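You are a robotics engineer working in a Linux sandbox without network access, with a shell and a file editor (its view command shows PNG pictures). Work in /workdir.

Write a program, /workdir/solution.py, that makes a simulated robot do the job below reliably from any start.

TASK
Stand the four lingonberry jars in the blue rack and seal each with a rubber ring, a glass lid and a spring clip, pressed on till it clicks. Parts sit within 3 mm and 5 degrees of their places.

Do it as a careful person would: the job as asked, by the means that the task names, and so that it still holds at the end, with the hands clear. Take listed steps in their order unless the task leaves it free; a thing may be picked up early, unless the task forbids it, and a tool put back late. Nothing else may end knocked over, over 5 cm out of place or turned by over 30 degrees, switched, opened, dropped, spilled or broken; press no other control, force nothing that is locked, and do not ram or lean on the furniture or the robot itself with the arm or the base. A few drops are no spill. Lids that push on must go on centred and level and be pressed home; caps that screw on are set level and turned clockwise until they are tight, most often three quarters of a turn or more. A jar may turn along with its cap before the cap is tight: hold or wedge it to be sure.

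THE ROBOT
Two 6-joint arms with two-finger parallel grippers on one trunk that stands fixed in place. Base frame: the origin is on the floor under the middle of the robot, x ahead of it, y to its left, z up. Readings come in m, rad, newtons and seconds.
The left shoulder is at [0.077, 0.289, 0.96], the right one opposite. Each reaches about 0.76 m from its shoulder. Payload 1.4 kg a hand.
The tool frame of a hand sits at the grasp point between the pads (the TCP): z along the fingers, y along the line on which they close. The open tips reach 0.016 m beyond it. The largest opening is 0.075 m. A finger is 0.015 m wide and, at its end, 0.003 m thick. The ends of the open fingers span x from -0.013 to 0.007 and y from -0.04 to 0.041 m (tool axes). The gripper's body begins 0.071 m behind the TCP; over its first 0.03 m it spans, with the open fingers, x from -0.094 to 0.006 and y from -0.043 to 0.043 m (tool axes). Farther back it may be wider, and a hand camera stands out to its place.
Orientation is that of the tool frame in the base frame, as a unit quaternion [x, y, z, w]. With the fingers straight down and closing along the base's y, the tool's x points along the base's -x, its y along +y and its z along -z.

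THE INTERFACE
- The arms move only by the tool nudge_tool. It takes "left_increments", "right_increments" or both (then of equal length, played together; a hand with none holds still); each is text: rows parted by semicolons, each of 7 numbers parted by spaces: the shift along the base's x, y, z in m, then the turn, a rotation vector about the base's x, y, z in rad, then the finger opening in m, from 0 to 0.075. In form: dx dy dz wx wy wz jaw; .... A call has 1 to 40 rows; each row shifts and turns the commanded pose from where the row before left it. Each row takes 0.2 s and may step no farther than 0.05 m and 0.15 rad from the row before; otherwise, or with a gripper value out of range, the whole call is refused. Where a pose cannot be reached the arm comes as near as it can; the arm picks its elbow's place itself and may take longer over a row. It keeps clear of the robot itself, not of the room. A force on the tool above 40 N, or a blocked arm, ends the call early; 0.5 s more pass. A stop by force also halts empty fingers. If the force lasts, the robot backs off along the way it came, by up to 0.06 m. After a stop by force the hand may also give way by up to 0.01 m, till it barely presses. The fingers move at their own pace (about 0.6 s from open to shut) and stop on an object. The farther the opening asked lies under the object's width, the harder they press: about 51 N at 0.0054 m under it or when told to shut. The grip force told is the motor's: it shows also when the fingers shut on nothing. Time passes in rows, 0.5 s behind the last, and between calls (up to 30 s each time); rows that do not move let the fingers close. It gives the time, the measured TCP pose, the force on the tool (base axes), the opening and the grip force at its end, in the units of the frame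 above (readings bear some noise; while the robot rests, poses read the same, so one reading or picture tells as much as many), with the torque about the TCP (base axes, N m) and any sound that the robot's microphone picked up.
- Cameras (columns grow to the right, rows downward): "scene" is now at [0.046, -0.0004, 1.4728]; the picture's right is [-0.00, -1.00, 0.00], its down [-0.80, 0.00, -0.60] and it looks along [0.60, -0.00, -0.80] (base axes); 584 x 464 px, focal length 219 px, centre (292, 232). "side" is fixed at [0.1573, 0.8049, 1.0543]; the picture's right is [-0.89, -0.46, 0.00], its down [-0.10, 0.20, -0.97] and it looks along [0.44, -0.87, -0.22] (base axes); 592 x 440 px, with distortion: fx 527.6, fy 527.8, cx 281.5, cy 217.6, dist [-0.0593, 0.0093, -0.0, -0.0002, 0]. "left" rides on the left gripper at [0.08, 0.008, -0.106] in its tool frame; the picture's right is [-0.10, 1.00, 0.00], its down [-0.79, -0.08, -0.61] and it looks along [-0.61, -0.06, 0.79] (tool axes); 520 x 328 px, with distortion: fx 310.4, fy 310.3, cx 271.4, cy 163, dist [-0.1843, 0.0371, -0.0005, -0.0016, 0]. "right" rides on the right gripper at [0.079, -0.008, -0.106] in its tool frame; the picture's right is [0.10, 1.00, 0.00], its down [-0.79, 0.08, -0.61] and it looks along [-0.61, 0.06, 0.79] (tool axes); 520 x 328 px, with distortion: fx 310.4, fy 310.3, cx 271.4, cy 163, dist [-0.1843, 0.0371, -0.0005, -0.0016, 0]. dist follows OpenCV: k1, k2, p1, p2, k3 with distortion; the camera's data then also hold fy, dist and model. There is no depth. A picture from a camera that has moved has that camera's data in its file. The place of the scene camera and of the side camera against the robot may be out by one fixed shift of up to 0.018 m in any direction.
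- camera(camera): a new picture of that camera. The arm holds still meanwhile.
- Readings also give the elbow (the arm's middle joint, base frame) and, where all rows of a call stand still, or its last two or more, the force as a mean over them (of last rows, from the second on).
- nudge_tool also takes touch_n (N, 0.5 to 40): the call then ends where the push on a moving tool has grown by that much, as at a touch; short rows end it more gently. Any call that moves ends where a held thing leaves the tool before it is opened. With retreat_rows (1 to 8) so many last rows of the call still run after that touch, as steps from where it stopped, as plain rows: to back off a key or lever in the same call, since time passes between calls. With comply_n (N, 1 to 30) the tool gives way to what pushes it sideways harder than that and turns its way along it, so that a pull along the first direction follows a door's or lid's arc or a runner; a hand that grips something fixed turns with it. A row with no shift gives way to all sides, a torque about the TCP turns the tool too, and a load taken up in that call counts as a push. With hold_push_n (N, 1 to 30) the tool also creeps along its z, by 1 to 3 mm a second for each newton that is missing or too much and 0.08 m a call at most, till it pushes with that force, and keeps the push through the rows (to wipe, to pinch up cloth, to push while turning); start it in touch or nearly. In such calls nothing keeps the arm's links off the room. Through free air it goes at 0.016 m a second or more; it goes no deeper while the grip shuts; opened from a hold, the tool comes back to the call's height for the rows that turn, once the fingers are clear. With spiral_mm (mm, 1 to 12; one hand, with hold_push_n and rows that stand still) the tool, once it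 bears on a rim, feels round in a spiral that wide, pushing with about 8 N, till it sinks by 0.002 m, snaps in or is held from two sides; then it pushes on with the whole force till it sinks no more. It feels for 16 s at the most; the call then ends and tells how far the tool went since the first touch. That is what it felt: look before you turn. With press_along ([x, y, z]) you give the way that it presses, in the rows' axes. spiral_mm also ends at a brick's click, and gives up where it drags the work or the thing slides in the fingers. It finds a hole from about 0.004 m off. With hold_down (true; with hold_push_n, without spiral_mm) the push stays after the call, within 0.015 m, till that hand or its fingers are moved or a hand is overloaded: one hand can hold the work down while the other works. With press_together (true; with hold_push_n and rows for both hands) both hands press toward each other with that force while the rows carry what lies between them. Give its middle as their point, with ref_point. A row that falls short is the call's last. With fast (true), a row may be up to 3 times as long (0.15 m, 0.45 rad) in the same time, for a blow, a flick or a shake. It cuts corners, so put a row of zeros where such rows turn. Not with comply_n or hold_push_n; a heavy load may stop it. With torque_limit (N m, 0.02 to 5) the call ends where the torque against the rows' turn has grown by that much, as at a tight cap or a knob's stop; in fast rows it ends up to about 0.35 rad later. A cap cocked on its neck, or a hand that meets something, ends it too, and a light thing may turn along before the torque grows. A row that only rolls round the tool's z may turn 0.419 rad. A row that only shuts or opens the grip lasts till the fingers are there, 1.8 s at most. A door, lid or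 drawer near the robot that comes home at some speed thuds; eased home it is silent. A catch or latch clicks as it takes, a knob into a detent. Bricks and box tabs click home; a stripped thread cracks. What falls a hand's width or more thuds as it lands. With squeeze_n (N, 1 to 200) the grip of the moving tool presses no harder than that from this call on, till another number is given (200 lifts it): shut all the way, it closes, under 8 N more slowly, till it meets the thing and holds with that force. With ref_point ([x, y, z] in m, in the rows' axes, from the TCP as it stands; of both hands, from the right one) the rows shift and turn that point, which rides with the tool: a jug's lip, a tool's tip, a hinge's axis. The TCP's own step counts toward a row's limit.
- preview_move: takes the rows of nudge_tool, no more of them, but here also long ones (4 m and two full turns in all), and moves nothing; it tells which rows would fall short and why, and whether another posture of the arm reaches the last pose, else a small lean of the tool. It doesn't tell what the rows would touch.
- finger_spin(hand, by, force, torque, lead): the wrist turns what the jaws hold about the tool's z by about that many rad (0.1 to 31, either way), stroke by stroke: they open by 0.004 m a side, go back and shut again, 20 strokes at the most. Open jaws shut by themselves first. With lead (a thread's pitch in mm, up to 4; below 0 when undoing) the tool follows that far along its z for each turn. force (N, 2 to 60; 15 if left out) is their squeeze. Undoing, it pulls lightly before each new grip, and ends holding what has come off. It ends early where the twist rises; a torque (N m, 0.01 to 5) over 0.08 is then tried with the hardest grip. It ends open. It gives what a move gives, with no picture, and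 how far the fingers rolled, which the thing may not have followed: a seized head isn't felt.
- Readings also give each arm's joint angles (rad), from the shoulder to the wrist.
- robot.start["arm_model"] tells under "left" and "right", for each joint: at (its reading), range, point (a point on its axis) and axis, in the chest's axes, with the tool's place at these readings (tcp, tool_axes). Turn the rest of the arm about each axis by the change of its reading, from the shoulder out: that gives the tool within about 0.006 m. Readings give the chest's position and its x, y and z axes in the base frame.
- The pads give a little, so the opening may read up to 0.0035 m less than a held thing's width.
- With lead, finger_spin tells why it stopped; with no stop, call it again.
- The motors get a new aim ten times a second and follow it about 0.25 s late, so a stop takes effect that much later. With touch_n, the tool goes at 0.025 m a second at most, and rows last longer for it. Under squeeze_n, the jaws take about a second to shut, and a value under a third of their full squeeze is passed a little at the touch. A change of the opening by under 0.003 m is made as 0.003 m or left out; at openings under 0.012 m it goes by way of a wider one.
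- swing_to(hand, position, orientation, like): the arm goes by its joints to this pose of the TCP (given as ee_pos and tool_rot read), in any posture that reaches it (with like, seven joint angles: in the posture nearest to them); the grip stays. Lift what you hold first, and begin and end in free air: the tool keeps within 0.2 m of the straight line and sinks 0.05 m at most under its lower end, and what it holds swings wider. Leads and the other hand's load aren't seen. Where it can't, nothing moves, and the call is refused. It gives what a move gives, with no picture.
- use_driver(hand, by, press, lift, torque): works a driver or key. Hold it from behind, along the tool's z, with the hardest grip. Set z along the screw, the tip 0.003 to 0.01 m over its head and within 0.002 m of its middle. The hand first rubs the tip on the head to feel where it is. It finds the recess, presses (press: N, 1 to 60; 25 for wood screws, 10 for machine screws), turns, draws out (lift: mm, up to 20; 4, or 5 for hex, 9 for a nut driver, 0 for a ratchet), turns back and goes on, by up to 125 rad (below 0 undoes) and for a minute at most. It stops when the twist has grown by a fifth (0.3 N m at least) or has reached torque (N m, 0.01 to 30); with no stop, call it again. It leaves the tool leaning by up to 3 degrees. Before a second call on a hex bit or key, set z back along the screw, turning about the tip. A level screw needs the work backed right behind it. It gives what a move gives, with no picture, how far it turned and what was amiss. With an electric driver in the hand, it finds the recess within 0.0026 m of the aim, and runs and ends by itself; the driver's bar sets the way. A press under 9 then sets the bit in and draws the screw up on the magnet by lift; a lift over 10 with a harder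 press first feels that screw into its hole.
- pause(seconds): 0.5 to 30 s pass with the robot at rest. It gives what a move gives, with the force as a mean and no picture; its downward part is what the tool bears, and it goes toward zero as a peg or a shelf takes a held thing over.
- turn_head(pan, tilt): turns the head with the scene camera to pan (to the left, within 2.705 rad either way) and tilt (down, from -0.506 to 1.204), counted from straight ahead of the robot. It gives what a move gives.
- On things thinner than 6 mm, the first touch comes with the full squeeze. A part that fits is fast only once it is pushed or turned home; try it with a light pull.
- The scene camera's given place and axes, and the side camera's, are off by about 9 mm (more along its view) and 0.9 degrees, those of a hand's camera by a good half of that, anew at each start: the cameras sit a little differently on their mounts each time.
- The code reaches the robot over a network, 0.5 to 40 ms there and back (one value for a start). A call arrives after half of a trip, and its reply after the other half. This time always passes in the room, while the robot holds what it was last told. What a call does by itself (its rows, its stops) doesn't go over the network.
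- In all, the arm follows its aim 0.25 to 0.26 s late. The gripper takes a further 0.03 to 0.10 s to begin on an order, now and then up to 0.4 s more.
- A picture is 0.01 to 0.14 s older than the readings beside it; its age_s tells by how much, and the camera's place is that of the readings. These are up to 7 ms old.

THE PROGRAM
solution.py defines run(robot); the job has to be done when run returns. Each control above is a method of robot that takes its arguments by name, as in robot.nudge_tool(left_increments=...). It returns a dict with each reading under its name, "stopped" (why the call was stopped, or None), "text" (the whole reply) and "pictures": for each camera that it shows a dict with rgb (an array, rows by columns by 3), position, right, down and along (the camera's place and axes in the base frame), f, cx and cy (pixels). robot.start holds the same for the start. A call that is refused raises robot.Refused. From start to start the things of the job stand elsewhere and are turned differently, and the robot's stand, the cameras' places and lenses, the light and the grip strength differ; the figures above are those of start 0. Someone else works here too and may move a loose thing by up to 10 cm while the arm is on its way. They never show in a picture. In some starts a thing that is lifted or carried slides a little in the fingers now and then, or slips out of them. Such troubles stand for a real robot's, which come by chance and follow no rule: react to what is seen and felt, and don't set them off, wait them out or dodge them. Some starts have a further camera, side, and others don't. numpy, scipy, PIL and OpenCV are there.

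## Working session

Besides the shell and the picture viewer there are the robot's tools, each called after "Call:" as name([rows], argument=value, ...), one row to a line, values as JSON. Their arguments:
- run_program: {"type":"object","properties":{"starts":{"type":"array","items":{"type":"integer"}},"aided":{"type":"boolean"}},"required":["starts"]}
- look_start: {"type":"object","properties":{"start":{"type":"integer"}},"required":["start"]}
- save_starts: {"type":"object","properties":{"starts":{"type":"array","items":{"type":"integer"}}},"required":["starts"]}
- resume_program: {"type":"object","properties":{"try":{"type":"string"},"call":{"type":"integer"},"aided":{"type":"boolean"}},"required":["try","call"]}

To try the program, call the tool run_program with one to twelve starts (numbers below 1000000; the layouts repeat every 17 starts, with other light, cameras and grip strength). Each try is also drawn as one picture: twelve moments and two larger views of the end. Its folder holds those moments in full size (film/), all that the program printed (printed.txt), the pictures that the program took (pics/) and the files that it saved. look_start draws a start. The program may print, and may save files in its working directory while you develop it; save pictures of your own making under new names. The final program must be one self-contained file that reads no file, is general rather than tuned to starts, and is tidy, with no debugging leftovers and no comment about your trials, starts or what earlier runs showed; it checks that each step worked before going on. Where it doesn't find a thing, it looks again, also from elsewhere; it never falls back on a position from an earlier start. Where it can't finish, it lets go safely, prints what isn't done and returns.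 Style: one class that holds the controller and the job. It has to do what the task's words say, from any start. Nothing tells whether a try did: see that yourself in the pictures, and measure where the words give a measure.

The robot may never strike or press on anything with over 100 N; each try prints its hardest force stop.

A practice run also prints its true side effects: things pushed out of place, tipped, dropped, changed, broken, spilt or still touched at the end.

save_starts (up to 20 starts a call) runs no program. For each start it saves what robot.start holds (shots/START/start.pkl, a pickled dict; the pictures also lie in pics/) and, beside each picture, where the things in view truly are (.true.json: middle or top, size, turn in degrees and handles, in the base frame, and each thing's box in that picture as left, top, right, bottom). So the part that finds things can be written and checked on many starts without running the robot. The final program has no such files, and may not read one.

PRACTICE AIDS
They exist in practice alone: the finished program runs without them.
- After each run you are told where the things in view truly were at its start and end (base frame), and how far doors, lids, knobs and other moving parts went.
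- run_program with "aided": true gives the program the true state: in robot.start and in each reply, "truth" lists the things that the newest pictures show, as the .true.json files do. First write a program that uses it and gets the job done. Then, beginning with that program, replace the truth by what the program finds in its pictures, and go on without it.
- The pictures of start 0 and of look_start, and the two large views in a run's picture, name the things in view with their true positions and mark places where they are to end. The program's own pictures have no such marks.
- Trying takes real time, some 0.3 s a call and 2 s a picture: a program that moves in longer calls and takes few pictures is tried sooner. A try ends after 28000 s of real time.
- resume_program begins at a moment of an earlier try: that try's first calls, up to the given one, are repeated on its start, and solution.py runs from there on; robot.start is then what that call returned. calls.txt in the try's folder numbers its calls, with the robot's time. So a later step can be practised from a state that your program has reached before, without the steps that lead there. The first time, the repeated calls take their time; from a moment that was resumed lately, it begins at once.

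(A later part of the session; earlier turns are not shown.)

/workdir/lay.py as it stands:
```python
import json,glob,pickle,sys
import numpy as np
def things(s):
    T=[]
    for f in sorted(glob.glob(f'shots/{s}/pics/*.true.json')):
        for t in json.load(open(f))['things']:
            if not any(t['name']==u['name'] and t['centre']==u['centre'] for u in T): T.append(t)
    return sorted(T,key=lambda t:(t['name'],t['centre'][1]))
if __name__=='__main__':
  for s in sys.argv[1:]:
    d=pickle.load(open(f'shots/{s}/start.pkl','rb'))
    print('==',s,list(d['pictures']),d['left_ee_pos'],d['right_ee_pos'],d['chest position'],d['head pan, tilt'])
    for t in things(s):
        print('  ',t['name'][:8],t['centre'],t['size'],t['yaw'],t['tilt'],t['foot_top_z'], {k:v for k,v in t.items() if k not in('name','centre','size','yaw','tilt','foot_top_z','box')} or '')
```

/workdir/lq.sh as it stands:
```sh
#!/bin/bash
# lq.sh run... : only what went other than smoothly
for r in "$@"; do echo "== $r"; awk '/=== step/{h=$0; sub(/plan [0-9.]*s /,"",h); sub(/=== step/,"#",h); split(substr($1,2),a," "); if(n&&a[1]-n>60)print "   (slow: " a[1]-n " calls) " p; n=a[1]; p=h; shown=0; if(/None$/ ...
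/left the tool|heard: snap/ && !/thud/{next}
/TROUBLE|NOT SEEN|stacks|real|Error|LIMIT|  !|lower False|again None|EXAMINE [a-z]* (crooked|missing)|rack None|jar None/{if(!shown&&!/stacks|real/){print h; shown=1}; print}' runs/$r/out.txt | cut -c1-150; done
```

```bash
cd /workdir && cat src/d_take.py src/d_zput.py
```

```text
    # ------------------------------------------------------------ taking a part

    def plan_again(self, move):
        """Plans the grasp for where the part is now known to be, and gives its pose."""
        arm, thing = move.arm, move.thing
        if is_lying(thing):
            cost, pose = self.lying_grasp(arm, thing)
        else:
            best = self.best_move(arm, thing, move.well, self.take_options(arm, thing), self.put_options(arm, thing.kind, move.well))
            move.yaw, move.lean, move.side = best.yaw, best.lean, best.side
            cost, pose = best.cost, self.take_pose(thing, move.yaw, move.lean, move.side)
        if cost > AWKWARD and is_on_peg(thing) and not is_stuck(thing):
            thing.missed = True
            return self.plan_again(move)
        if cost > AWKWARD:
            raise RuntimeError(f"there is no good way to take the {thing.kind}")
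        return pose

    def look_over(self, arm, thing, pose):
        """Looks at a loose part from just over a grasp or, failing that, from above."""
        arm.jaw = OPEN
        if is_lying(thing) or not self.sight_again(arm, self.look_near(arm, *pose, points_of(thing)), thing, 0.02):
            if not self.look_for(arm, thing):
                raise RuntimeError(f"the {thing.kind} is not where it was")

    def close_look(self, move):
        """Looks at the part until the picture and the planned grasp agree. Gives the grasp's pose."""
        thing, pose = move.thing, self.plan_again(move)
        for _ in range(3):
            self.look_over(move.arm, thing, pose)
            earlier, pose = pose, self.plan_again(move)
            if is_stuck(thing) or (np.linalg.norm(pose[0] - earlier[0]) < 0.02
                                   and np.linalg.norm(turn_between(earlier[1], pose[1])) < 22 * DEG):
                break
        return pose

    def reach_over(self, arm, position, frame, opening, depth):
        """Brings the hand to a pose but for this much along the fingers."""
        arm.jaw = opening
        over = self.raised(arm, (position - frame[:, 2] * depth, frame), 0)[0]
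        if np.linalg.norm(turn_between(arm.aim[1], frame)) > 5 * DEG or apart(arm.aim[0], over) > 0.03:
            self.check(arm, self.travel(arm, *self.raised(arm, (over - frame[:, 2] * 0.015, frame), 0)))
        self.steady(arm, over, frame, 0.002)

    def reach_in(self, arm, position):
        """Brings the fingers round something, first sideways and then along their own length."""
        start, along = arm.aim[0], arm.aim[1][:, 2]
        over = position + along * ((start - position) @ along)
        if np.linalg.norm(over - start) > 0.002:
            self.glide(arm, over, fade=FADE[-2:])
        self.check(arm, self.glide(arm, position, fade=FADE[2:]))
        if np.linalg.norm(self.pose(arm)[0] - position) > 0.0145:
            raise RuntimeError("something is in the fingers' way")

    def aim_again(self, arm, thing):
        """Looks at a part from just over the grasp. Gives how far it lies from where it was thought to be, or None."""
        view = self.picture(arm)
        _, position, frame = slide_over(view, OUTLINE[thing.kind], [(thing.position, thing.frame)], 0.012)[0]
        found = fit_part([view], thing.kind, position, frame, [0.005, 0.005, 0.0005, 0.01, 0.01, 0.05])
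        if found.score < PARTS[thing.kind].shown or not has_colour(view, found):
            return None
        shift = flat(top_of(found) - top_of(thing))
        thing.position = thing.position + shift
        return shift

    def pinch_lightly(self, arm):
        """Closes the fingers on a ring till they press with a few newtons."""
        opening = RING_PINCH
        for _ in range(4):
            self.grip(arm, opening + 0.0035)
            self.grip(arm, opening)
            force = self.reading[arm.name + "_grasp_force"]
            if 0.7 < force < 6.5:
                break
            if force < 30:
                opening += 0.0002 * np.sign(force - 3)

    def loosen(self, move):
        """Lifts a ring off its seat and leaves it hanging aslant on the peg, so that a finger gets inside it.
        The ring is rigid round the peg and soft above it, and only a light pinch gets it from one to the other."""
        def pinch():
            along = low if tilt_of(ring.frame) < HANG - 10 * DEG else unit(flat(ring.frame[:, 2]))
            return self.pinch_pose([arm], peg_of(ring), -0.012, along, self.obstacles(ring))[1:]

        arm, ring, low = move.arm, move.thing, -move.side * across(move.yaw)
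        position, frame = pinch()
        self.look_over(arm, ring, (position + UP * 0.012, frame))
        if not is_stuck(ring):
            return
        position, frame = pinch()
        low = frame[:, 1] * np.sign(frame[:, 1] @ (low - 3 * flat(ring.frame[:, 2])))
        self.reach_over(arm, position, frame, OPEN, 0.024)
        self.reach_in(arm, position)
        self.pinch_lightly(arm)
        self.slide(arm, UP * 0.012, 0.0021)
        self.slide(arm, UP * (position[2] + 0.021 - arm.aim[0][2]), 0.003)
        self.slide(arm, low * HANG_SHIFT, 0.0031)
        self.grip(arm, OPEN)
        self.slide(arm, UP * 0.015)
        (ring.position, ring.frame), ring.missed = hanging(peg_of(ring), low), False

    def take(self, move):
        arm, thing, part = move.arm, move.thing, PARTS[move.thing.kind]
        self.make_way(arm)
        for _ in range(4):
            if is_stuck(thing):
                self.loosen(move)
            position, frame = self.close_look(move)
            if not is_stuck(thing):
                break
        thing.tried.append(move.yaw)
        if is_stuck(thing):
            raise RuntimeError("the ring doesn't come off its seat")
        self.reach_over(arm, position, frame, part.approach, part.hover + 0.01)
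        shift = self.aim_again(arm, thing)
        if shift is None and len(thing.tried) % 2:
            raise RuntimeError(f"the {thing.kind} is not where it was")
        thing.missed = True
        self.reach_in(arm, position if shift is None else position + shift)
        position, frame = self.pose(arm)
        offset = (thing.position - position) @ frame
        self.grip(arm, 0, 5 if is_lying(thing) else part.force)
        arm.load = Record(thing=thing, position=offset * (1, abs(move.side), 1), frame=frame.T @ thing.frame,
                          grasp=(position, frame))
        self.check(arm)
        if thing.kind == "clip":
            self.grip(arm, 0)
        self.rise(arm, 0.085 if is_lying(thing) else 0.05)
        if is_lying(thing):
            self.swing_upright(move)
        self.see_load(arm, self.picture(arm), 0)
        thing.missed = False

    def see_load(self, arm, view, margin=0.05, pitches=(-10 * DEG, 0, 10 * DEG)):
        """Finds how the load lies in the hand. It stays between the pads, but may have slid and turned there. A new
        pose has to fit the picture better than the known one by a margin."""
        load, kind = arm.load, arm.load.thing.kind
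        self.check(arm)
        tool, tool_frame = view.tool
        rolls, spread = ((-12 * DEG, 0, 12 * DEG), [0.004, 0.003, 0.004, 0.1, 0.1, 0.05]) if kind == "ring" else (
            (0,), [0.004, 0.001, 0.004, 0.02, 0.1, 0.05])
        turns = [turn(Y * pitch) @ turn(X * roll) for pitch, roll in product(pitches, rolls)]
        poses = [(tool + tool_frame @ (PAD + each @ (load.position - PAD)) - UP * drop, tool_frame @ each @ load.frame)
                 for each, drop in product(turns, (0, 0.005, 0.01))]
        in_hand = changed(view, origin=arm.mount[0], axes=arm.mount[1])
        options = [fit_part([in_hand], kind, (position - tool) @ tool_frame, tool_frame.T @ frame, spread)
                   for _, position, frame in slide_over(view, OUTLINE[kind], poses, 0.008)[:4]]
        options.append(fit_part([in_hand], kind, load.position, load.frame, spread))
        found = max(options, key=lambda found: found.score - min(10 * np.linalg.norm(found.position - load.position), 0.1))
        known = fit_part([in_hand], kind, load.position, load.frame, [1e-5] * 6)
        if found.score > max(0.6 * PARTS[kind].sure, known.score + margin * (3 if kind == "ring" else 1)):
            load.position, load.frame = found.position, found.frame
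        return changed(found, known=known.score)

    def swing_upright(self, move):
        """A jar that is held lightly by its flange swings until friction stops it, some way off upright. Turning the
        hand on beyond that sets how it hangs in the hand; then a firm grip keeps it so."""
        arm, seat = move.arm, self.seat(move.well, "jar")
        for _ in range(3):
            self.see_load(arm, self.picture(arm), 0, np.arange(-112, 113, 7) * DEG)
            held_at = np.arctan2(-arm.load.frame[0, 2], -arm.load.frame[2, 2])
            if -8 * DEG < held_at < 35 * DEG and self.put_cost(arm, seat, self.obstacles())[0] < 3:
                break
            position, frame = self.pose(arm)
            lag = abs(np.arcsin(frame @ arm.load.frame[:, 2] @ unit(np.cross(frame[:, 1], UP))))
            wound = np.clip(move.lean - lag * np.sign(held_at - move.lean), -35 * DEG, 50 * DEG)
            position = flat(shoulder(arm.side)) + 0.4 * unit(flat(position - shoulder(arm.side))) + UP * 0.91
            poses = [(position, hand_frame(bearing(arm.side, position), lean)) for lean in np.linspace(wound, 15 * DEG, 10)]
            self.check(arm, self.travel(arm, *max(poses, key=lambda pose: min(self.slack(arm, *pose), 0))))
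        self.grip(arm, 0, PARTS["jar"].force)
        self.see_load(arm, self.picture(arm), 0, np.arange(-42, 43, 7) * DEG)

    # ------------------------------------------------------------ putting a part in its place

    def sight_seat(self, arm, view, well):
        """Where the load's seat is as seen in this picture, or None."""
        kind = arm.load.thing.kind
        if kind != "jar":
            jar = self.sight_jar(arm, view, well)
            return jar and jar.position + UP * (PARTS[kind].seat - PARTS["jar"].seat)
        rack = self.sight_rack(arm, view)
        if rack:
            self.move_rack(rack.position, rack.frame)
        return rack and rack.position + rack.frame @ well.place + UP * (PARTS["jar"].seat - PLATE)

    def find_seat(self, arm, well):
        """Looks at a well from near the pose that puts the load there. Gives the seat and the yaw for that pose."""
        kind = arm.load.thing.kind
        for _ in range(3):
            self.make_way(arm)
            seat = self.seat(well, kind)
            cost, yaw = self.put_cost(arm, seat, self.obstacles(*well.stack))
            if cost > AWKWARD:
                raise RuntimeError(f"the {kind} can't be brought to its place as it lies in the hand")
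            position, frame = self.put_pose(arm, seat, yaw)
            if kind == "jar":
                rims = [self.seat(each, kind) + circle(8, RIM_OUTER, 0.01) for each in self.wells + [well] if not each.stack]
                lean = min(angle_between(-UP, frame[:, 2]), 10 * DEG)
                view = self.look_near(arm, position + UP * 0.03, hand_frame(yaw, lean), np.vstack(rims))
            else:
                view = self.look_near(arm, position, frame, flat(seat) + cylinder(0.029, 0.77, 0.82))
            self.see_load(arm, view)
            seat = self.sight_seat(arm, view, well)
            if seat is not None:
                return seat, yaw
            self.find_rack_again()
        raise RuntimeError(f"the place for the {kind} can't be seen")

    def lower(self, arm, seat, yaw):
        """Brings the load down from over its seat. Tells whether it got there. A ring is held just over the jar's
        neck, where the inner finger would land."""
        kind = arm.load.thing.kind
        position, frame = self.put_pose(arm, seat, yaw)
        if kind == "ring":
            over_neck = NECK_TOP - PARTS[kind].seat + max(seat[2] - tips_height(position, frame), 0)
            self.steady(arm, position + UP * (over_neck + 0.002), frame, 0.0007)
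            return True
        self.steady(arm, position + UP * (PARTS[kind].hover - 0.008), frame)
        self.check(arm, self.glide(arm, position - UP * (0.01 if kind == "jar" else 0.005), step=0.004, fade=FADE[-2:]))
        return self.pose(arm)[0][2] - position[2] < PARTS[kind].caught

    def put(self, arm, well):
        """Sets the load on its seat and lets go. Where it is caught on the way down, it is lifted and tried a little
        to one side."""
        thing, part = arm.load.thing, PARTS[arm.load.thing.kind]
        self.heard = ""
        seat, yaw = self.find_seat(arm, well)
        position, frame = self.put_pose(arm, seat, yaw)
        self.check(arm, self.travel(arm, *self.raised(arm, (position, frame), position[2] + part.hover + 0.015)))
        for aside in (0 * X, 0 * X, X, -X, Y, -Y):
            position, frame = self.put_pose(arm, seat, yaw)
            self.steady(arm, position + UP * part.hover, frame, 0.002)
            view = self.picture(arm)
            self.see_load(arm, view)
            seen = self.sight_seat(arm, view, well)
            if seen is not None and apart(seen, seat) < 0.007:
                seat = seen
            if self.lower(arm, seat + turn(UP * yaw) @ aside * 0.6 * min(part.caught, 0.007), yaw):
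                break
            self.check(arm, self.slide(arm, UP * (position[2] + part.hover - arm.aim[0][2])))
        else:
            raise RuntimeError(f"the {thing.kind} doesn't go down onto its seat")
        if thing.kind == "clip":
            self.press(arm)
        thing.position, thing.frame = seat, levelled(self.pose(arm)[1] @ arm.load.frame)
        self.let_go(arm, part.approach)
        thing.clicked = "snap" in self.heard

    def press(self, arm):
        """Pushes straight down, harder and harder, until the clip clicks."""
        for force in range(6, 46, 4):
            q = self.joints(arm)
            goal, shake = q + arm.bias - force * pad_moves(arm.side, q)[:, 2] / STIFFNESS, dither(arm.side, q)
            if "snap" in self.heard or not self.send(arm, [goal + shake, goal - shake, goal]):
                break
        self.send(arm, [self.joints(arm) + arm.bias])
        arm.aim = self.pose(arm)

    def let_go(self, arm, opening):
        """Opens the hand and draws it back."""
        arm.load = None
        self.grip(arm, opening)
        arm.aim = self.pose(arm)
        back = unit(UP - arm.aim[1][:, 2])
        self.slide(arm, self.raised(arm, (arm.aim[0] + back * 0.03, arm.aim[1]), 0)[0] - arm.aim[0], 0.012)
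        arm.jaw = OPEN

    def put_back(self, arm):
        """Sets the load down where it came from: level if the arm can do that, or else as the hand stood when it took it."""
        self.make_way(arm)
        thing = arm.load.thing
        place = flat(middle_of(thing)) + UP * (TABLE if is_lying(thing) else thing.position[2])
        cost, yaw = self.put_cost(arm, place, self.obstacles(thing, *self.beneath(thing)))
        position, frame = self.put_pose(arm, place, yaw) if cost < AWKWARD else arm.load.grasp
        lowest = ((arm.load.position + BODY[thing.kind] @ arm.load.frame.T) @ frame[2]).min()
        position = flat(position) + UP * (place[2] - lowest)
        self.check(arm, self.travel(arm, *self.raised(arm, (position, frame), position[2] + 0.04)))
        self.steady(arm, position + UP * 0.025, frame, 0.003)
        self.glide(arm, position - UP * 0.006, step=0.004, fade=FADE[-2:])
        thing.position, thing.frame = position + frame @ arm.load.position, frame @ arm.load.frame
        self.let_go(arm, PARTS[thing.kind].approach)

    def centre(self, well, thing):
        """A ring or lid that has come down on the jar's neck drops round it when it is pinched together with the flange.
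        The fingers go down clear of both. Gives the arm that did it."""
        place, low = self.seat(well, "ring"), flat(thing.frame[:, 2])
        arm, position, frame = self.pinch_pose(self.arms, place, -0.007, unit(low), self.obstacles(thing, *well.stack))
        self.make_way(arm)
        self.reach_over(arm, position, frame, OPEN, 0.042)
        view = self.picture(arm)
        found = locate(view, thing.kind, seated_poses(thing.kind, self.seat(well, thing.kind)), 0.02)
        jar = self.sight_jar(arm, self.masked(arm, view, [found]) if thing.kind == "lid" else view, well)
        middle = jar.position if jar else found.position
        position = position + flat(middle - place)
        self.reach_in(arm, position + flat(found.position - middle) / 2)
        self.glide(arm, position, fade=FADE[-2:])
        self.grip(arm, 0, 10)
        self.let_go(arm, OPEN)
        return arm
```

```bash
cd /workdir && cat src/d_zzjob.py wrap.py ds.py harness.py
```

```text
    # ------------------------------------------------------------ the job

    def examine(self, arm, view, well, thing):
        """Finds how a part lies on its well, and gives "seated", "crooked" or "missing"."""
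        kind, seat = thing.kind, self.seat(well, thing.kind)
        if kind == "jar":
            jar = self.sight_jar(arm, view, well)
            return "seated" if jar and has_colour(view, jar) else "missing"
        view = self.toward(arm, view, seat)
        found = locate(view, kind, seated_poses(kind, seat), 0.02)
        if found.score < PARTS[kind].shown or not has_colour(view, found):
            return "missing"
        self.update(thing, found)
        tilt = tilt_of(found.frame)
        if kind == "lid":
            lid = at_rest([view], changed(found, frame=np.eye(3)), [seat[2]])
            jar = self.sight_jar(arm, self.masked(arm, view, [lid]), well)
            off = flat(lid.position - jar.position) if jar else np.zeros(3)
            thing.frame = found.frame if tilt > 13 * DEG else tilt_to(unit(UP + off))
            return "seated" if tilt < 13 * DEG and np.linalg.norm(off) < 0.0035 else "crooked"
        return "seated" if (thing.clicked if kind == "clip" else tilt < 5 * DEG) else "crooked"

    def inspect(self, arm, well, thing):
        """Checks a part that has come down on a well, and centres a crooked ring or lid. If it then sits right, it counts
        as fitted."""
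        for pinches in range(5):
            state = "missing"
            if self.on_rack(arm.aim[0]):
                view = self.look_near(arm, arm.aim[0] + 0.03 * arm.aim[1][:, 2], arm.aim[1], points_of(thing))
                state = self.examine(arm, view, well, thing)
            if state == "missing":
                self.find_rack_again()
                view = self.look_at(arm, self.seat(well, "ring"), 0.23, 0, -10 * DEG, 0.9)
                state = self.examine(arm, view, well, thing) if view else state
            if state != "crooked" or thing.kind == "clip" or pinches == 4:
                break
            arm = self.centre(well, thing)
        if state == "seated":
            thing.well, thing.position = well, self.seat(well, thing.kind)
            well.stack.append(thing)
        if state == "missing":
            thing.position, thing.frame = self.seat(well, thing.kind), np.eye(3)
            self.lose(thing)

    def recover(self, arm):
        """Frees the hand after a move that went wrong. A part that has slipped out is looked for under the hand."""
        if self.holds(arm) and self.attempt(self.put_back, arm):
            return
        load, place = arm.load, flat(self.pose(arm)[0])
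        self.let_go(arm, PARTS[load.thing.kind].approach if load else arm.jaw)
        if load and apart(place, load.grasp[0]) > 0.04:
            load.thing.position, load.thing.frame = place + UP * BOARD, np.eye(3)
            if not self.on_rack(place):
                self.look_for(arm, load.thing)

    def attempt(self, step, *arguments):
        """Runs a step, and tells whether it went through."""
        try:
            step(*arguments)
            return True
        except (RuntimeError, self.robot.Refused) as trouble:
            self.report(trouble)
            return False

    def fit_one(self, move):
        """Brings one part to its well. Where a well keeps refusing its part, what is already on it is checked again."""
        arm, thing, well = move.arm, move.thing, move.well
        taken = self.attempt(self.take, move)
        if not (taken and self.attempt(self.put, arm, well)):
            well.failures += taken and self.holds(arm)
            self.attempt(self.recover, arm)
        if taken and self.on_rack(thing.position):
            self.attempt(self.inspect, arm, well, thing)
        elif well.failures >= 2 and well.stack:
            below = well.stack.pop()
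            below.well, well.failures = None, 0
            self.attempt(self.inspect, arm, well, below)

    def report(self, text):
        print(text)

    def prepare(self):
        """Finds the rack, calibrates both arms on it, and looks over the table."""
        for arm in self.arms:
            self.park(arm)
        self.spot_rack()
        for arm in self.arms:
            self.learn_arm(arm)
            self.expect(self.rack.position + Y * 0.33 * arm.side, 0.2)
        self.search(PARTS, 12)

    def fit_all(self, level, kind):
        """Gives each well that is ready for it a part of this kind."""
        self.stage, searches = kind, 2
        for _ in range(16):
            wells = [well for well in self.wells if len(well.stack) == level]
            if not wells:
                return
            self.search([kind], 4 * (len(wells) == len(self.wells)))
            move = self.next_move(kind, wells)
            if move:
                self.fit_one(move)
            elif searches:
                searches -= 1
                for thing in self.loose(kind):
                    thing.missed = True
                    self.look_for(min(self.arms, key=lambda arm: apart(thing.position, shoulder(arm.side))), thing)
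                self.expect(self.rack.position, 0.5)
                self.search([kind], 16)
            else:
                return

    def work(self):
        """Fits all jars, then all rings, lids and clips. A second round makes up for what the first one had to leave."""
        self.prepare()
        for level, kind in 2 * list(enumerate(PARTS)):
            self.fit_all(level, kind)

    def finish(self):
        """Leaves the hands empty and clear, and tells what isn't done."""
        for arm in self.arms:
            if arm.load:
                self.attempt(self.recover, arm)
            self.attempt(self.park, arm)
        for number, well in enumerate(self.wells, 1):
            lacking = list(PARTS)[len(well.stack):]
            self.report(f"Well {number}: " + (f"not done, it lacks {', '.join(lacking)}" if lacking else "jar sealed"))


def run(robot):
    preserver = Preserver(robot)
    try:
        preserver.attempt(preserver.work)
    finally:
        preserver.finish()
"""development wrapper: logs calls, views and truth"""
import pickle, time, os, traceback, numpy as np, job
from job import *
cv2.setNumThreads(1)
np.set_printoptions(precision=4,suppress=True,linewidth=190)
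class Rec:
    def __init__(s,robot): s._r=robot; s.start=robot.start; s.Refused=robot.Refused; s.n=0; s.note(robot.start)
    def note(s,r):
        if r.get('truth'): s.now=r['truth']
    def __getattr__(s,name):
        if name=='now': return []
        f=getattr(s._r,name)
        def g(**k):
            r=f(**k); s.n+=1; s.note(r); return r
        return g
KIND={'lingonberry jar':'jar','rubber ring':'ring','glass lid':'lid','spring clip':'clip','preserving rack':'rack'}
STATE=('arms','rack','things','wells','pucks','rack_sightings')
def mm(v): return '('+' '.join(f'{x*1e3:.1f}' for x in v)+')'
def tl(f): return f'{angle_between(UP,f[:,2])/DEG:.1f}'
def centre(t):
    c=np.array(t['centre'],float)
    if KIND.get(t['name'])=='clip': y=t['yaw']*DEG; c[:2]-=.0063*np.array([-np.sin(y),np.cos(y)])
    return c
class Dev(Preserver):
    def __init__(s,robot,ck=None):
        s.out=open('out.txt','w'); s.views=[]; s.tag=''; s.t0=time.time(); s.step=0
        if ck is None: super().__init__(Rec(robot))
        else:
            d=pickle.load(open(ck,'rb')); d['step']-=1; s.robot=Rec(robot); s.reading=robot.start; s.heard=''; s.stage=None; s.unseen=np.zeros(SPOTS.shape[:2]); s.surveys=0; s.robot.n=d.pop('n'); s.step=d.pop('step'); s.__dict__.update(d); [setattr(w,'failures',getattr(w,'failures',0)) for w in s.wells]
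    def say(s,*a): print(f"[{s.robot.n} {s.reading['time_s']:.0f}s]",*a,file=s.out,flush=True)
    def report(s,t): s.say('TROUBLE' if 'sealed' not in str(t) else 'ok',t)
    def ck(s): 
        os.makedirs('ck',exist_ok=True); d={k:v for k,v in vars(s).items() if k not in('out','views','tag','t0','robot','reading','heard','prepare')}; d['n']=s.robot.n; pickle.dump(d,open(f'ck/{s.robot.n}.pkl','wb'))
    def picture(s,arm):
        v=super().picture(arm); v.arm=arm.name; v.tag=s.tag; v.truth=s.robot.now; v.call=s.robot.n
        w=changed(v,rgb=v.rgb.astype(np.uint8),mount=arm.mount,step=s.step,snap=pickle.dumps(dict(load=arm.load,rack=s.rack,wells=s.wells,things=s.things,well=getattr(s,'cur',None),arms=s.arms,pegs=s.pegs)))
        s.views.append(w); return v
    def send(s,arm,*a,**k):
        ok=super().send(arm,*a,**k)
        odd=[l for l in s.reading['text'].split('\n') if not l.startswith(('left_','right_','time','chest','head','left joints','right joints','truth'))]
        if odd: s.say('  !',arm.name,[o[:110] for o in odd])
        return ok
    def true(s,kind,p):
        T=[t for t in s.robot.now if KIND.get(t['name'])==kind]
        return min(T,key=lambda t:np.linalg.norm(centre(t)-p)) if T else None
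    def survey(s):
        t=s.tag; s.tag='search'; super().survey(); s.tag=t; s.say(' survey',{k:sum(t.kind==k for t in s.things) for k in PARTS})
    def fit_all(s,level,kind): s.tag='search'; super().fit_all(level,kind)
    def next_move(s,kind,wells):
        s.step+=1; s.ck(); t=time.process_time(); m=super().next_move(kind,wells); s.say(f'=== step {s.step} {kind} known {len(s.loose(kind))} plan {time.process_time()-t:.1f}s',m and f'{m.arm.name} {m.thing.position.round(3)} tilt {tl(m.thing.frame)} cost {m.cost:.1f} lean {m.lean/DEG:.0f} yaw {m.yaw/DEG:.0f} side {m.side}')
        if m: s.cur=m.well
        s.tag='take'
        if s.step>s.limit: raise KeyboardInterrupt
        return m
    def sight_again(s,arm,view,thing,r):
        ok=super().sight_again(arm,view,thing,r); t=s.true(thing.kind,thing.position); s.say(' seen' if ok else ' NOT SEEN',thing.position.round(4),'tilt',tl(thing.frame),f'score {thing.score:.2f}',t and (t['centre'],t['tilt'])); return ok
    def aim_again(s,arm,t):
        s.tag='over'; r=super().aim_again(arm,t); s.say(' again',None if r is None else mm(r)); return r
    def reach_in(s,arm,p):
        try: super().reach_in(arm,p)
        finally: s.say(' in err',mm(s.pose(arm)[0]-p)); s.tag='held'
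    def pinch_lightly(s,arm):
        super().pinch_lightly(arm); s.say(' pinch',arm.jaw,s.reading[arm.name+'_grasp_force'])
    def see_load(s,arm,view,*a):
        p=arm.load.position.copy(); f=super().see_load(arm,view,*a); l=arm.load
        s.say(' load',mm(l.position),'d',mm(f.position-p),f'pitch {np.arctan2(-f.frame[0,2],-f.frame[2,2])/DEG:.1f} roll {f.frame[1,2]/DEG:.1f} score {f.score:.2f}/{f.known:.2f} w {s.opening(arm):.4f}'); return f
    def sight_jar(s,arm,view,well):
        f=super().sight_jar(arm,view,well); s.say(' jar',f and (mm(f.position-s.seat(well,'jar')),round(float(f.score),2))); return f
    def sight_rack(s,arm,view,*a):
        f=super().sight_rack(arm,view,*a); s.say(' rack',f and (mm(f.position-s.rack.position),round(float(f.fit),2),f.seen)); return f
    def put(s,arm,well): s.tag='put'; return super().put(arm,well)
    def let_go(s,arm,o):
        super().let_go(arm,o); s.tag='inspect'
    def press(s,arm):
        z=s.pose(arm)[0].copy(); n=s.robot.n; e=z-arm.aim[0]; super().press(arm); s.say(' press',s.heard,'steps',s.robot.n-n-1,'before',mm(e),'moved',mm(s.pose(arm)[0]-z))
    def centre(s,*a): s.say(' PINCH'); s.tag='pinch'; return super().centre(*a)
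    def lower(s,arm,seat,yaw):
        r=super().lower(arm,seat,yaw); p,f=s.pose(arm); s.say(' lower',r,'load off seat',mm(p+f@arm.load.position-seat)); s.tag='put'; return r
    def find_seat(s,*a): r=super().find_seat(*a); s.tag='hover'; return r
    def loosen(s,m): s.tag='take'; super().loosen(m); s.tag='take'
    def examine(s,arm,view,well,thing):
        r=super().examine(arm,view,well,thing); t=s.true(thing.kind,thing.position); j=s.true('jar',s.seat(well,'jar')+UP*.03)
        s.say(' EXAMINE',thing.kind,r,'tilt',tl(thing.frame),f'{thing.score:.2f}',mm(thing.position-s.seat(well,thing.kind)),'truth',t and (t['centre'][2],t['tilt'],j and mm((centre(t)-centre(j))[:2])))
        if s.cheat and t and thing.kind in('ring','lid') and t['tilt']>2:
            thing.frame=tilt_to(unit(UP+.18*unit(flat(centre(t)-centre(j))))); return 'crooked'
        return r
    def save(s):
        pickle.dump(dict(views=s.views,arms=s.arms,rack=s.rack,things=s.things,sightings=s.rack_sightings),open('views.pkl','wb')); s.say('real',round(time.time()-s.t0))
def develop(robot,ck=None,limit=40,cheat=False,cls=Dev):
    b=cls(robot,ck); b.limit=limit; b.cheat=cheat
    try:
        if ck: b.prepare=lambda:None
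        b.attempt(b.work); b.finish()
    except KeyboardInterrupt: b.say('LIMIT')
    except Exception: b.say(traceback.format_exc())
    finally: b.say('stacks',[len(w.stack) for w in b.wells]); b.save()
import sys,glob; sys.path.insert(0,'/workdir')
from wrap import *
from mont import mont
def load(run):
    d=pickle.load(open(glob.glob(f'/workdir/runs/{run}/views.pkl')[0],'rb'))
    for v in d['views']: v.rgb=v.rgb.astype(np.float32)
    return d
def img(v,s=1,crop=None,sets=(),text=''):
    im=cv2.resize(v.rgb[...,::-1].astype(np.uint8),None,fx=s,fy=s,interpolation=cv2.INTER_CUBIC if s>1 else cv2.INTER_AREA)
    for uv,col in sets:
        for p in uv:
            if np.all(np.abs(p)<3000): cv2.circle(im,(int(round((p[0]+.5)*s-.5)),int(round((p[1]+.5)*s-.5))),1 if s>=2 else 0,col,-1)
    if crop is not None:
        x0,y0,x1,y1=[int(c*s) for c in crop]; im=cv2.copyMakeBorder(im,2000,2000,2000,2000,0)[y0+2000:y1+2000,x0+2000:x1+2000].copy()
    if text: cv2.putText(im,text,(3,12),0,.42,(0,0,0),3); cv2.putText(im,text,(3,12),0,.42,(0,255,255),1)
    return im
RUNS=['031_start2','031_start5']+[f'033_start{s}' for s in(4,7,9,13,14,16)]
def world(d):
    """truth -> model world, by the rack"""
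    t=[t for v in d['views'] for t in v.truth if 'rack' in t['name']][0]
    y=turn_between(np.eye(3),d['rack'].frame)[2]-t['yaw']*DEG; y=(y+np.pi/4)%(np.pi/2)-np.pi/4; R=turn(UP*y)
    return lambda c: R@(np.array(c)-flat(t['centre']))+flat(d['rack'].position)
def closeups(kind):
    for r in RUNS:
        d=load(r); W=world(d)
        for v in d['views']:
            if isinstance(v.tag,dict) and KIND[v.tag['name']]==kind: yield r,v,v.tag,W(v.tag['centre'])
def box(v,c,half):
    u=project(v,c); return (u[0]-half,u[1]-half,u[0]+half,u[1]+half)
def rect(v,o,ex,ey,half=.05,s=8):
    a=np.arange(-half*1000*s,half*1000*s)/s/1000; P=o+a[None,:,None]*ex-a[:,None,None]*ey
    im=cv2.remap(v.rgb,project(v,P).astype(np.float32),None,cv2.INTER_CUBIC); im=np.clip(im/np.percentile(im,97),0,1)**.9*255; im=im[...,::-1].astype(np.uint8).copy(); n=len(a)
    for k in range(-int(half*100),int(half*100)+1):
        u=int(n/2+k*10*s); cv2.line(im,(u,0),(u,8),(0,0,0)); cv2.line(im,(0,u),(8,u),(0,0,0)); cv2.putText(im,str(k*10),(u-8,20),0,.35,(0,0,0)); cv2.putText(im,str(-k*10),(10,u+4),0,.35,(0,0,0))
        for j in range(-int(half*100),int(half*100)+1): cv2.circle(im,(u,int(n/2+j*10*s)),1,(255,255,0),-1)
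    return im
HT={'jar':.0365,'ring':.0015,'lid':.0065,'clip':.0225}
def draw(v,f,s=1.5,half=78,text='',outline=None):
    px,_=template(v,outline or OUTLINE[f.kind],f.position,f.frame)
    return img(v,s,box(v,f.position+f.frame[:,2]*HT[f.kind],half),[(px,(255,255,0))],text)
def state(d,v,after=False):
    V=d['views']; i=[k for k,w in enumerate(V) if w is v][0]
    s=pickle.loads((V[min(i+1,len(V)-1)] if after else v).snap)
    b=Preserver.__new__(Preserver); b.things=s['things']; b.pegs=[]; b.rack=s['rack']; b.wells=s['wells']; b.arms=[changed(a,load=None) for a in d['arms']]
    arm=[a for a in b.arms if a.name==v.arm][0]; arm.load=s['load']; arm.mount=v.mount
    return b,arm,s['well']
def ckpt(run,n):
    b=Preserver.__new__(Preserver); b.__dict__.update(pickle.load(open(f'/workdir/runs/{run}/ck/{n}.pkl','rb'))); return b
import os; os.environ['OMP_NUM_THREADS']=os.environ['OPENBLAS_NUM_THREADS']='1'
import sys; sys.path.insert(0,'/workdir')
from wrap import *
def run(robot): develop(robot,limit=26)
```

```bash
cd /workdir && ./lq.sh 048_start22 048_start24 048_start30 | cut -c1-170; cat sv.py; cat t31.py; cat t34.py
```

```text
== 048_start22
[120 204s] # 3 jar known 2 left [0.48  0.387 0.744] tilt 4.8 cost 0.9 lean 20 yaw -3 side 0
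[127 218s]  again None
[127 218s] TROUBLE the jar is not where it was
[129 220s] # 4 jar known 2 left [0.276 0.376 0.751] tilt 4.1 cost 0.6 lean 0 yaw 19 side 0
[143 243s]  rack None
[151 264s]  rack None
[159 284s]  rack None
[163 293s] TROUBLE the place for the jar can't be seen
[169 308s] # 5 jar known 2 left [0.48  0.385 0.75 ] tilt 0.2 cost 1.1 lean 15 yaw 71 side 0
[172 314s]  NOT SEEN [0.48   0.3852 0.7498] tilt 0.2 score 0.45 ([0.49, 0.381, 0.781], 14)
[267 473s] # 8 ring known 3 right [0.247 0.19  0.766] tilt 2.8 cost 0.1 lean 15 yaw 69 side 1
[327 580s]  EXAMINE ring crooked tilt 24.8 0.98 (-0.6 0.2 -0.3) truth (0.817, 9, '(-1.0 0.0)')
   (slow: 72 calls) [267 473s] # 8 ring known 3 right [0.247 0.19  0.766] tilt 2.8 cost 0.1 lean 15 yaw 69 side 1
[393 681s] # 10 ring known 1 right [ 0.403 -0.21   0.766] tilt 2.6 cost 0.6 lean 5 yaw 60 side -1
[455 783s] TROUBLE the ring doesn't come off its seat
   (slow: 64 calls) [393 681s] # 10 ring known 1 right [ 0.403 -0.21   0.766] tilt 2.6 cost 0.6 lean 5 yaw 60 side -1
   (slow: 80 calls) [457 785s] # 11 ring known 1 right [ 0.41  -0.209  0.765] tilt 0.3 cost 1.0 lean 20 yaw 15 side -1
[734 1234s] # 19 clip known 1 None
[737 1238s] # 20 clip known 1 None
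[740 1240s] # 21 clip known 1 None
[740 1240s] # 22 clip known 1 None
[743 1243s] # 23 clip known 1 None
[746 1246s] # 24 clip known 1 None
[746 1246s] # 24 clip known 1 None
[747 1249s] TROUBLE Well 1: not done, it lacks clip
[747 1249s] stacks [3, 4, 4, 4]
[747 1249s] real 1562
== 048_start24
[120 198s] # 4 jar known 1 left [0.645 0.439 0.765] tilt 87.1 cost 5.5 lean 10 yaw 0 side 0
[126 209s]  again None
[126 209s] TROUBLE the jar is not where it was
[128 211s] # 5 jar known 1 left [0.644 0.438 0.77 ] tilt 88.9 cost 4.7 lean 10 yaw 0 side 0
[136 225s]  again None
[140 234s] TROUBLE the jar is not in the hand
[142 236s] # 6 jar known 1 left [0.644 0.437 0.77 ] tilt 89.0 cost 4.6 lean 10 yaw 0 side 0
[145 239s] TROUBLE there is no good way to take the jar
[147 241s] # 7 jar known 1 None
[150 244s] # 8 jar known 1 None
[153 246s] # 9 jar known 1 None
   (slow: 69 calls) [247 390s] # 12 ring known 2 right [ 0.393 -0.164  0.766] tilt 2.4 cost 0.1 lean 15 yaw 22 side -1
[400 640s] # 16 clip known 4 left [0.484 0.222 0.746] tilt 1.8 cost 0.1 lean 15 yaw -10 side 0
[429 686s]   ! left ['stops so far: 1', 'stopped in row 3 (left hand): the arm was blocked; the commanded pose is now the measured one']
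[430 687s]   ! left ['stops so far: 1']
[431 688s]   ! left ['stops so far: 1']
[432 689s]   ! left ['stops so far: 1']
[433 690s]   ! left ['stops so far: 1']
[434 693s]   ! left ['stops so far: 1']
[435 693s]  EXAMINE clip crooked tilt 0.7 0.70 (-1.0 1.0 -0.8) truth (0.827, 0, '(0.0 0.1)')
[435 693s] # 17 clip known 4 left [0.469 0.338 0.747] tilt 2.7 cost 0.0 lean 10 yaw 5 side 0
[436 696s]   ! left ['stops so far: 1']
[437 698s]   ! left ['stops so far: 1']
[439 702s]   ! left ['stops so far: 1']
[441 705s]   ! left ['stops so far: 1']
[442 708s]   ! left ['stops so far: 1']
[443 710s]   ! left ['stops so far: 1']
[444 710s]   ! left ['stops so far: 1']
[445 711s]   ! left ['stops so far: 1']
[447 715s]   ! left ['stops so far: 1']
[448 717s]   ! left ['stops so far: 1']
[450 719s]   ! left ['stops so far: 1']
[451 721s]   ! left ['stops so far: 1']
[453 724s]   ! left ['stops so far: 1']
[454 726s]   ! left ['stops so far: 1']
[455 729s]   ! left ['stops so far: 1']
[456 730s]   ! left ['stops so far: 1']
[457 732s]   ! left ['stops so far: 1']
[458 733s]   ! left ['stops so far: 1']
[459 734s]   ! left ['stops so far: 1']
[460 735s]   ! left ['stops so far: 1']
[462 737s]   ! left ['stops so far: 1']
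[463 738s]   ! left ['stops so far: 1']
[464 739s]   ! left ['stops so far: 1']
[465 740s]   ! left ['stops so far: 1']
[466 743s]   ! left ['stops so far: 1']
[467 743s] # 18 clip known 3 left [0.514 0.067 0.804] tilt 0.7 cost 0.3 lean 15 yaw -57 side 0
[468 745s]   ! left ['stops so far: 1']
[469 748s]   ! left ['stops so far: 1']
[471 751s]   ! left ['stops so far: 1']
[473 754s]   ! left ['stops so far: 1']
[474 758s]   ! left ['stops so far: 1']
[475 759s]   ! left ['stops so far: 1']
[476 760s]   ! left ['stops so far: 1']
[477 761s]   ! left ['stops so far: 1']
[479 763s]   ! left ['stops so far: 1']
[480 765s]   ! left ['stops so far: 1']
[482 766s]   ! left ['stops so far: 1']
[483 769s]   ! left ['stops so far: 1']
[484 771s]   ! left ['stops so far: 1']
[486 774s]   ! left ['stops so far: 1']
[487 777s]   ! left ['stops so far: 1']
[488 778s]   ! left ['stops so far: 1']
[489 779s]   ! left ['stops so far: 1']
[490 780s]   ! left ['stops so far: 1']
[491 781s]   ! left ['stops so far: 1']
[493 783s]   ! left ['stops so far: 1']
[494 784s]   ! left ['stops so far: 1']
[495 786s]   ! left ['stops so far: 1']
[496 787s]   ! left ['stops so far: 1']
[497 789s]   ! left ['stops so far: 1']
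[498 789s] # 19 clip known 2 right [ 0.392 -0.261  0.748] tilt 1.9 cost 0.1 lean 15 yaw 7 side 0
[499 793s]   ! left ['stops so far: 1']
[500 796s]   ! right ['stops so far: 1']
[501 798s]   ! right ['stops so far: 1']
[503 800s]   ! right ['stops so far: 1']
[504 802s]   ! right ['stops so far: 1']
[506 806s]   ! right ['stops so far: 1']
[507 809s]   ! right ['stops so far: 1']
[508 810s]   ! right ['stops so far: 1']
[509 811s]   ! right ['stops so far: 1']
[510 812s]   ! right ['stops so far: 1']
[512 814s]   ! right ['stops so far: 1']
[513 817s]   ! right ['stops so far: 1']
[515 818s]   ! right ['stops so far: 1']
[516 821s]   ! right ['stops so far: 1']
[517 823s]   ! right ['stops so far: 1']
[518 826s]   ! right ['stops so far: 1']
[520 828s]   ! right ['stops so far: 1']
[521 830s]   ! right ['stops so far: 1']
[522 833s]   ! right ['stops so far: 1']
[523 836s]   ! right ['stops so far: 1']
[524 837s]   ! right ['stops so far: 1']
[525 838s]   ! right ['stops so far: 1']
[526 839s]   ! right ['stops so far: 1']
[527 840s]   ! right ['stops so far: 1']
[529 842s]   ! right ['stops so far: 1']
[530 844s]   ! right ['stops so far: 1']
[531 845s]   ! right ['stops so far: 1']
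[532 846s]   ! right ['stops so far: 1']
[533 849s]   ! right ['stops so far: 1']
[534 849s] # 20 jar known 1 None
[534 849s] # 20 jar known 1 None
[535 853s]   ! right ['stops so far: 1']
[536 856s]   ! left ['stops so far: 1']
[537 857s]   ! left ['stops so far: 1']
[538 857s] # 21 jar known 1 None
[538 857s] # 21 jar known 1 None
[539 859s]   ! left ['stops so far: 1']
[540 859s]   ! left ['stops so far: 1']
[541 859s] # 22 jar known 1 None
[541 859s] # 22 jar known 1 None
[542 863s]   ! left ['stops so far: 1']
[542 863s] TROUBLE Well 2: not done, it lacks jar, ring, lid, clip
[542 863s] stacks [4, 0, 4, 4]
[542 863s] real 1121
== 048_start30
[50 81s] # 1 jar known 4 left [0.495 0.343 0.745] tilt 2.1 cost 0.4 lean 15 yaw 6 side 0
[53 90s]  NOT SEEN [0.4947 0.3432 0.7445] tilt 2.1 score 0.72 ([0.498, 0.26, 0.786], 0)
[56 93s]  NOT SEEN [0.4947 0.3432 0.7445] tilt 2.1 score 0.72 ([0.498, 0.26, 0.786], 0)
[59 96s] TROUBLE the jar is not where it was
[117 197s] # 4 jar known 2 right [ 0.598 -0.454  0.735] tilt 5.6 cost 1.5 lean 30 yaw -1 side 0
[121 207s]  NOT SEEN [ 0.5981 -0.4536  0.7352] tilt 5.6 score 0.68 ([0.601, -0.464, 0.776], 0)
[174 299s] # 6 ring known 4 right [ 0.309 -0.258  0.766] tilt 2.9 cost 0.0 lean 10 yaw 25 side 1
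[191 328s]  NOT SEEN [ 0.3153 -0.2707  0.766 ] tilt 31.0 score 0.86 ([0.327, -0.274, 0.766], 31)
[194 331s]  NOT SEEN [ 0.3153 -0.2707  0.766 ] tilt 31.0 score 0.86 ([0.327, -0.274, 0.766], 31)
[200 340s] TROUBLE the ring is not where it was
[202 344s]   ! right ['right hand out of reach, approached as far as the arm can: row 3 (row 3: joint 4 at its end (1 is at the shoul']
[202 344s] # 7 ring known 4 right [ 0.316 -0.269  0.766] tilt 29.9 cost 0.2 lean 10 yaw 37 side 1
[205 351s]  NOT SEEN [ 0.3158 -0.2693  0.766 ] tilt 29.9 score 0.96 ([0.327, -0.274, 0.766], 31)
[208 354s]  NOT SEEN [ 0.3158 -0.2693  0.766 ] tilt 29.9 score 0.96 ([0.327, -0.274, 0.766], 31)
[211 356s] TROUBLE the ring is not where it was
[213 361s] # 8 ring known 4 right [ 0.314 -0.271  0.766] tilt 30.4 cost 0.2 lean 10 yaw 36 side 1
[216 367s]  NOT SEEN [ 0.3142 -0.2713  0.766 ] tilt 30.4 score 0.95 ([0.327, -0.274, 0.766], 31)
[219 370s]  NOT SEEN [ 0.3142 -0.2713  0.766 ] tilt 30.4 score 0.95 ([0.327, -0.274, 0.766], 31)
[228 383s] TROUBLE the ring is not where it was
[230 388s]   ! right ['right hand out of reach, approached as far as the arm can: row 2 (row 2: joint 4 at its end (1 is at the shoul']
[244 414s] # 9 ring known 4 right [ 0.317 -0.268  0.766] tilt 30.2 cost 0.2 lean 10 yaw 37 side 1
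[249 427s]  again None
[249 427s] TROUBLE the ring is not where it was
[292 495s] # 11 ring known 3 right [ 0.316 -0.269  0.763] tilt 31.1 cost 1.1 lean 10 yaw 67 side 1
[295 502s]  NOT SEEN [ 0.3163 -0.2687  0.7635] tilt 31.1 score 0.95 ([0.327, -0.274, 0.766], 31)
[298 506s]  NOT SEEN [ 0.3163 -0.2687  0.7635] tilt 31.1 score 0.95 ([0.327, -0.274, 0.766], 31)
[304 514s] TROUBLE the ring is not where it was
[306 519s]   ! right ['right hand out of reach, approached as far as the arm can: row 3 (row 3: joint 4 at its end (1 is at the shoul']
[306 519s] # 12 ring known 3 right [ 0.317 -0.27   0.766] tilt 29.9 cost 0.3 lean 15 yaw 37 side 1
[309 525s]  NOT SEEN [ 0.3174 -0.27    0.766 ] tilt 29.9 score 0.95 ([0.327, -0.274, 0.766], 31)
[312 528s]  NOT SEEN [ 0.3174 -0.27    0.766 ] tilt 29.9 score 0.95 ([0.327, -0.274, 0.766], 31)
[318 536s] TROUBLE the ring is not where it was
[320 540s]   ! right ['right hand out of reach, approached as far as the arm can: row 3 (row 3: joint 4 at its end (1 is at the shoul']
[320 540s] # 13 ring known 3 right [ 0.316 -0.269  0.766] tilt 29.4 cost 0.2 lean 10 yaw 37 side 1
[323 546s]  NOT SEEN [ 0.3156 -0.2686  0.766 ] tilt 29.4 score 0.96 ([0.327, -0.274, 0.766], 31)
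[326 549s]  NOT SEEN [ 0.3156 -0.2686  0.766 ] tilt 29.4 score 0.96 ([0.327, -0.274, 0.766], 31)
[329 552s] TROUBLE the ring is not where it was
[331 557s]   ! right ['right hand out of reach, approached as far as the arm can: row 3 (row 3: joint 4 at its end (1 is at the shoul']
[331 557s] # 14 ring known 3 right [ 0.314 -0.271  0.766] tilt 31.2 cost 0.1 lean 10 yaw 37 side 1
[334 562s]  NOT SEEN [ 0.3138 -0.2706  0.766 ] tilt 31.2 score 0.93 ([0.327, -0.274, 0.766], 31)
[337 565s]  NOT SEEN [ 0.3138 -0.2706  0.766 ] tilt 31.2 score 0.93 ([0.327, -0.274, 0.766], 31)
[343 574s] TROUBLE the ring is not where it was
[345 578s]   ! right ['right hand out of reach, approached as far as the arm can: row 2 (row 2: joint 4 at its end (1 is at the shoul']
[345 578s] # 15 ring known 3 right [ 0.316 -0.269  0.766] tilt 31.1 cost 0.3 lean 15 yaw 37 side 1
[348 584s]  NOT SEEN [ 0.3164 -0.2693  0.766 ] tilt 31.1 score 0.97 ([0.327, -0.274, 0.766], 31)
[351 587s]  NOT SEEN [ 0.3164 -0.2693  0.766 ] tilt 31.1 score 0.97 ([0.327, -0.274, 0.766], 31)
[360 601s] TROUBLE the ring is not where it was
[362 605s] # 16 ring known 3 right [ 0.318 -0.268  0.766] tilt 32.2 cost 0.1 lean 10 yaw 37 side 1
[365 611s]  NOT SEEN [ 0.3181 -0.2684  0.766 ] tilt 32.2 score 0.86 ([0.327, -0.274, 0.766], 31)
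[368 614s]  NOT SEEN [ 0.3181 -0.2684  0.766 ] tilt 32.2 score 0.86 ([0.327, -0.274, 0.766], 31)
[371 617s] TROUBLE the ring is not where it was
[373 621s] # 17 ring known 3 right [ 0.315 -0.271  0.766] tilt 30.1 cost 0.1 lean 10 yaw 36 side 1
[376 627s]  NOT SEEN [ 0.3146 -0.2712  0.766 ] tilt 30.1 score 0.95 ([0.327, -0.274, 0.766], 31)
[379 630s]  NOT SEEN [ 0.3146 -0.2712  0.766 ] tilt 30.1 score 0.95 ([0.327, -0.274, 0.766], 31)
[385 639s] TROUBLE the ring is not where it was
[387 642s]   ! right ['right hand out of reach, approached as far as the arm can: row 2 (row 2: joint 4 at its end (1 is at the shoul']
[387 642s] # 18 ring known 3 right [ 0.316 -0.269  0.766] tilt 29.9 cost 0.1 lean 10 yaw 37 side 1
[390 648s]  NOT SEEN [ 0.3164 -0.2688  0.766 ] tilt 29.9 score 0.95 ([0.327, -0.274, 0.766], 31)
[393 651s]  NOT SEEN [ 0.3164 -0.2688  0.766 ] tilt 29.9 score 0.95 ([0.327, -0.274, 0.766], 31)
[402 664s] TROUBLE the ring is not where it was
[404 669s]   ! right ['right hand out of reach, approached as far as the arm can: row 3 (row 3: joint 4 at its end (1 is at the shoul']
[488 806s] # 21 ring known 0 None
[570 969s] # 23 lid known 4 left [0.609 0.281 0.736] tilt 5.9 cost 1.5 lean 25 yaw -2 side 0
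[597 1017s]  jar None
[686 1161s] # 27 clip known 2 right [ 0.319 -0.363  0.748] tilt 1.0 cost 0.0 lean 10 yaw -14 side 0
[686 1161s] LIMIT
[686 1161s] stacks [3, 4, 4, 1]
[686 1161s] real 1452
# sv.py run cols scale call call ... : show the pictures taken at these calls (or ranges a-b)
from ds import *
d=load(sys.argv[1]); want=[tuple(map(int,(a.split('-')*2)[:2])) if '-' in a else (int(a),int(a)) for a in sys.argv[4:]]
mont([img(v,float(sys.argv[3]),text=f'{v.call} {v.tag}') for v in d['views'] if any(a<=v.call<=b for a,b in want)],int(sys.argv[2]))
from ds import *
import job
b=ckpt('046_start8',744)
for a in b.arms: a.load=None
kind=sys.argv[1]
if len(sys.argv)>2: job.LEANS=np.arange(int(sys.argv[2]),41,5)*DEG
lvl=list(PARTS).index(kind)
for w in b.wells: w.stack=w.stack[:lvl] if len(w.stack)>=lvl else w.stack
b.things=b.fitted(); b.pegs=[]
puts={(i,a.side):b.put_options(a,kind,w) for i,w in enumerate(b.wells) for a in b.arms}
print('rack',b.rack.position)
ys=np.arange(.12,.66,.04)
print('     ',' '.join(f'{y:9.2f}' for y in ys))
for x in(.19,.2,.21,.22,.23,.24,.26,.28,.6,.64,.68,.72):
    row=[]
    for y in ys:
        t=Record(kind=kind,position=np.array([x,y,ON_PUCK if kind=='ring' else TABLE]),frame=np.eye(3),tried=[],missed=False,well=None,score=1)
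        b.things=b.fitted()+[t]
        T={a.side:b.take_options(a,t) for a in b.arms}
        ms=[min((b.best_move(a,t,w,T[a.side],puts[i,a.side]) for a in b.arms),key=lambda m:m.cost) for i,w in enumerate(b.wells)]
        m=sorted(ms,key=lambda m:m.cost)[1]
        row.append(f'{min(m.cost,999):4.0f}{m.arm.name[0]}{m.lean/DEG:4.0f}')
    print(f'{x:5.2f}',' '.join(row))
from ds import *
d=load(sys.argv[1]); kind=sys.argv[2]; p=np.array(eval(sys.argv[3])); ims=[]
for v in d['views']:
    if v.call<int(sys.argv[4]) and (v.tag in('','search')):
        b,arm,well=state(d,v)
        if v.call<50: v=b.placed([a for a in d['arms'] if a.name==v.arm][0],v)
        px=project(v,(p+UP*.02)[None])
        if in_sight(v,px)[0]:
            S=suspects(v,kind); k=[i for i,s in enumerate(S) if apart(s,p)<.025]
            f=locate(v,kind,resting_poses(kind,S[k[0]] if k else p),.012,4)
            print(v.call,v.arm,'rank',k,len(S),f'{f.score:.2f}',f.position.round(3),tl(f.frame),f'{np.linalg.norm(v.origin-p):.2f}')
            ims.append(draw(v,f,2.5,45,f'{v.call} {k} {f.score:.2f}'))
mont(ims,7)
```

```bash
cd /workdir && ls runs/048_start22 runs/048_start22/ck && python3 lay.py | head -60
```

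```text
runs/048_start22:
calls.txt
ck
film
film.png
out.txt
pics
printed.txt
solution.py
views.pkl

runs/048_start22/ck:
120.pkl
129.pkl
169.pkl
197.pkl
228.pkl
267.pkl
339.pkl
393.pkl
457.pkl
537.pkl
562.pkl
586.pkl
612.pkl
62.pkl
639.pkl
670.pkl
702.pkl
734.pkl
737.pkl
740.pkl
743.pkl
746.pkl
97.pkl
```

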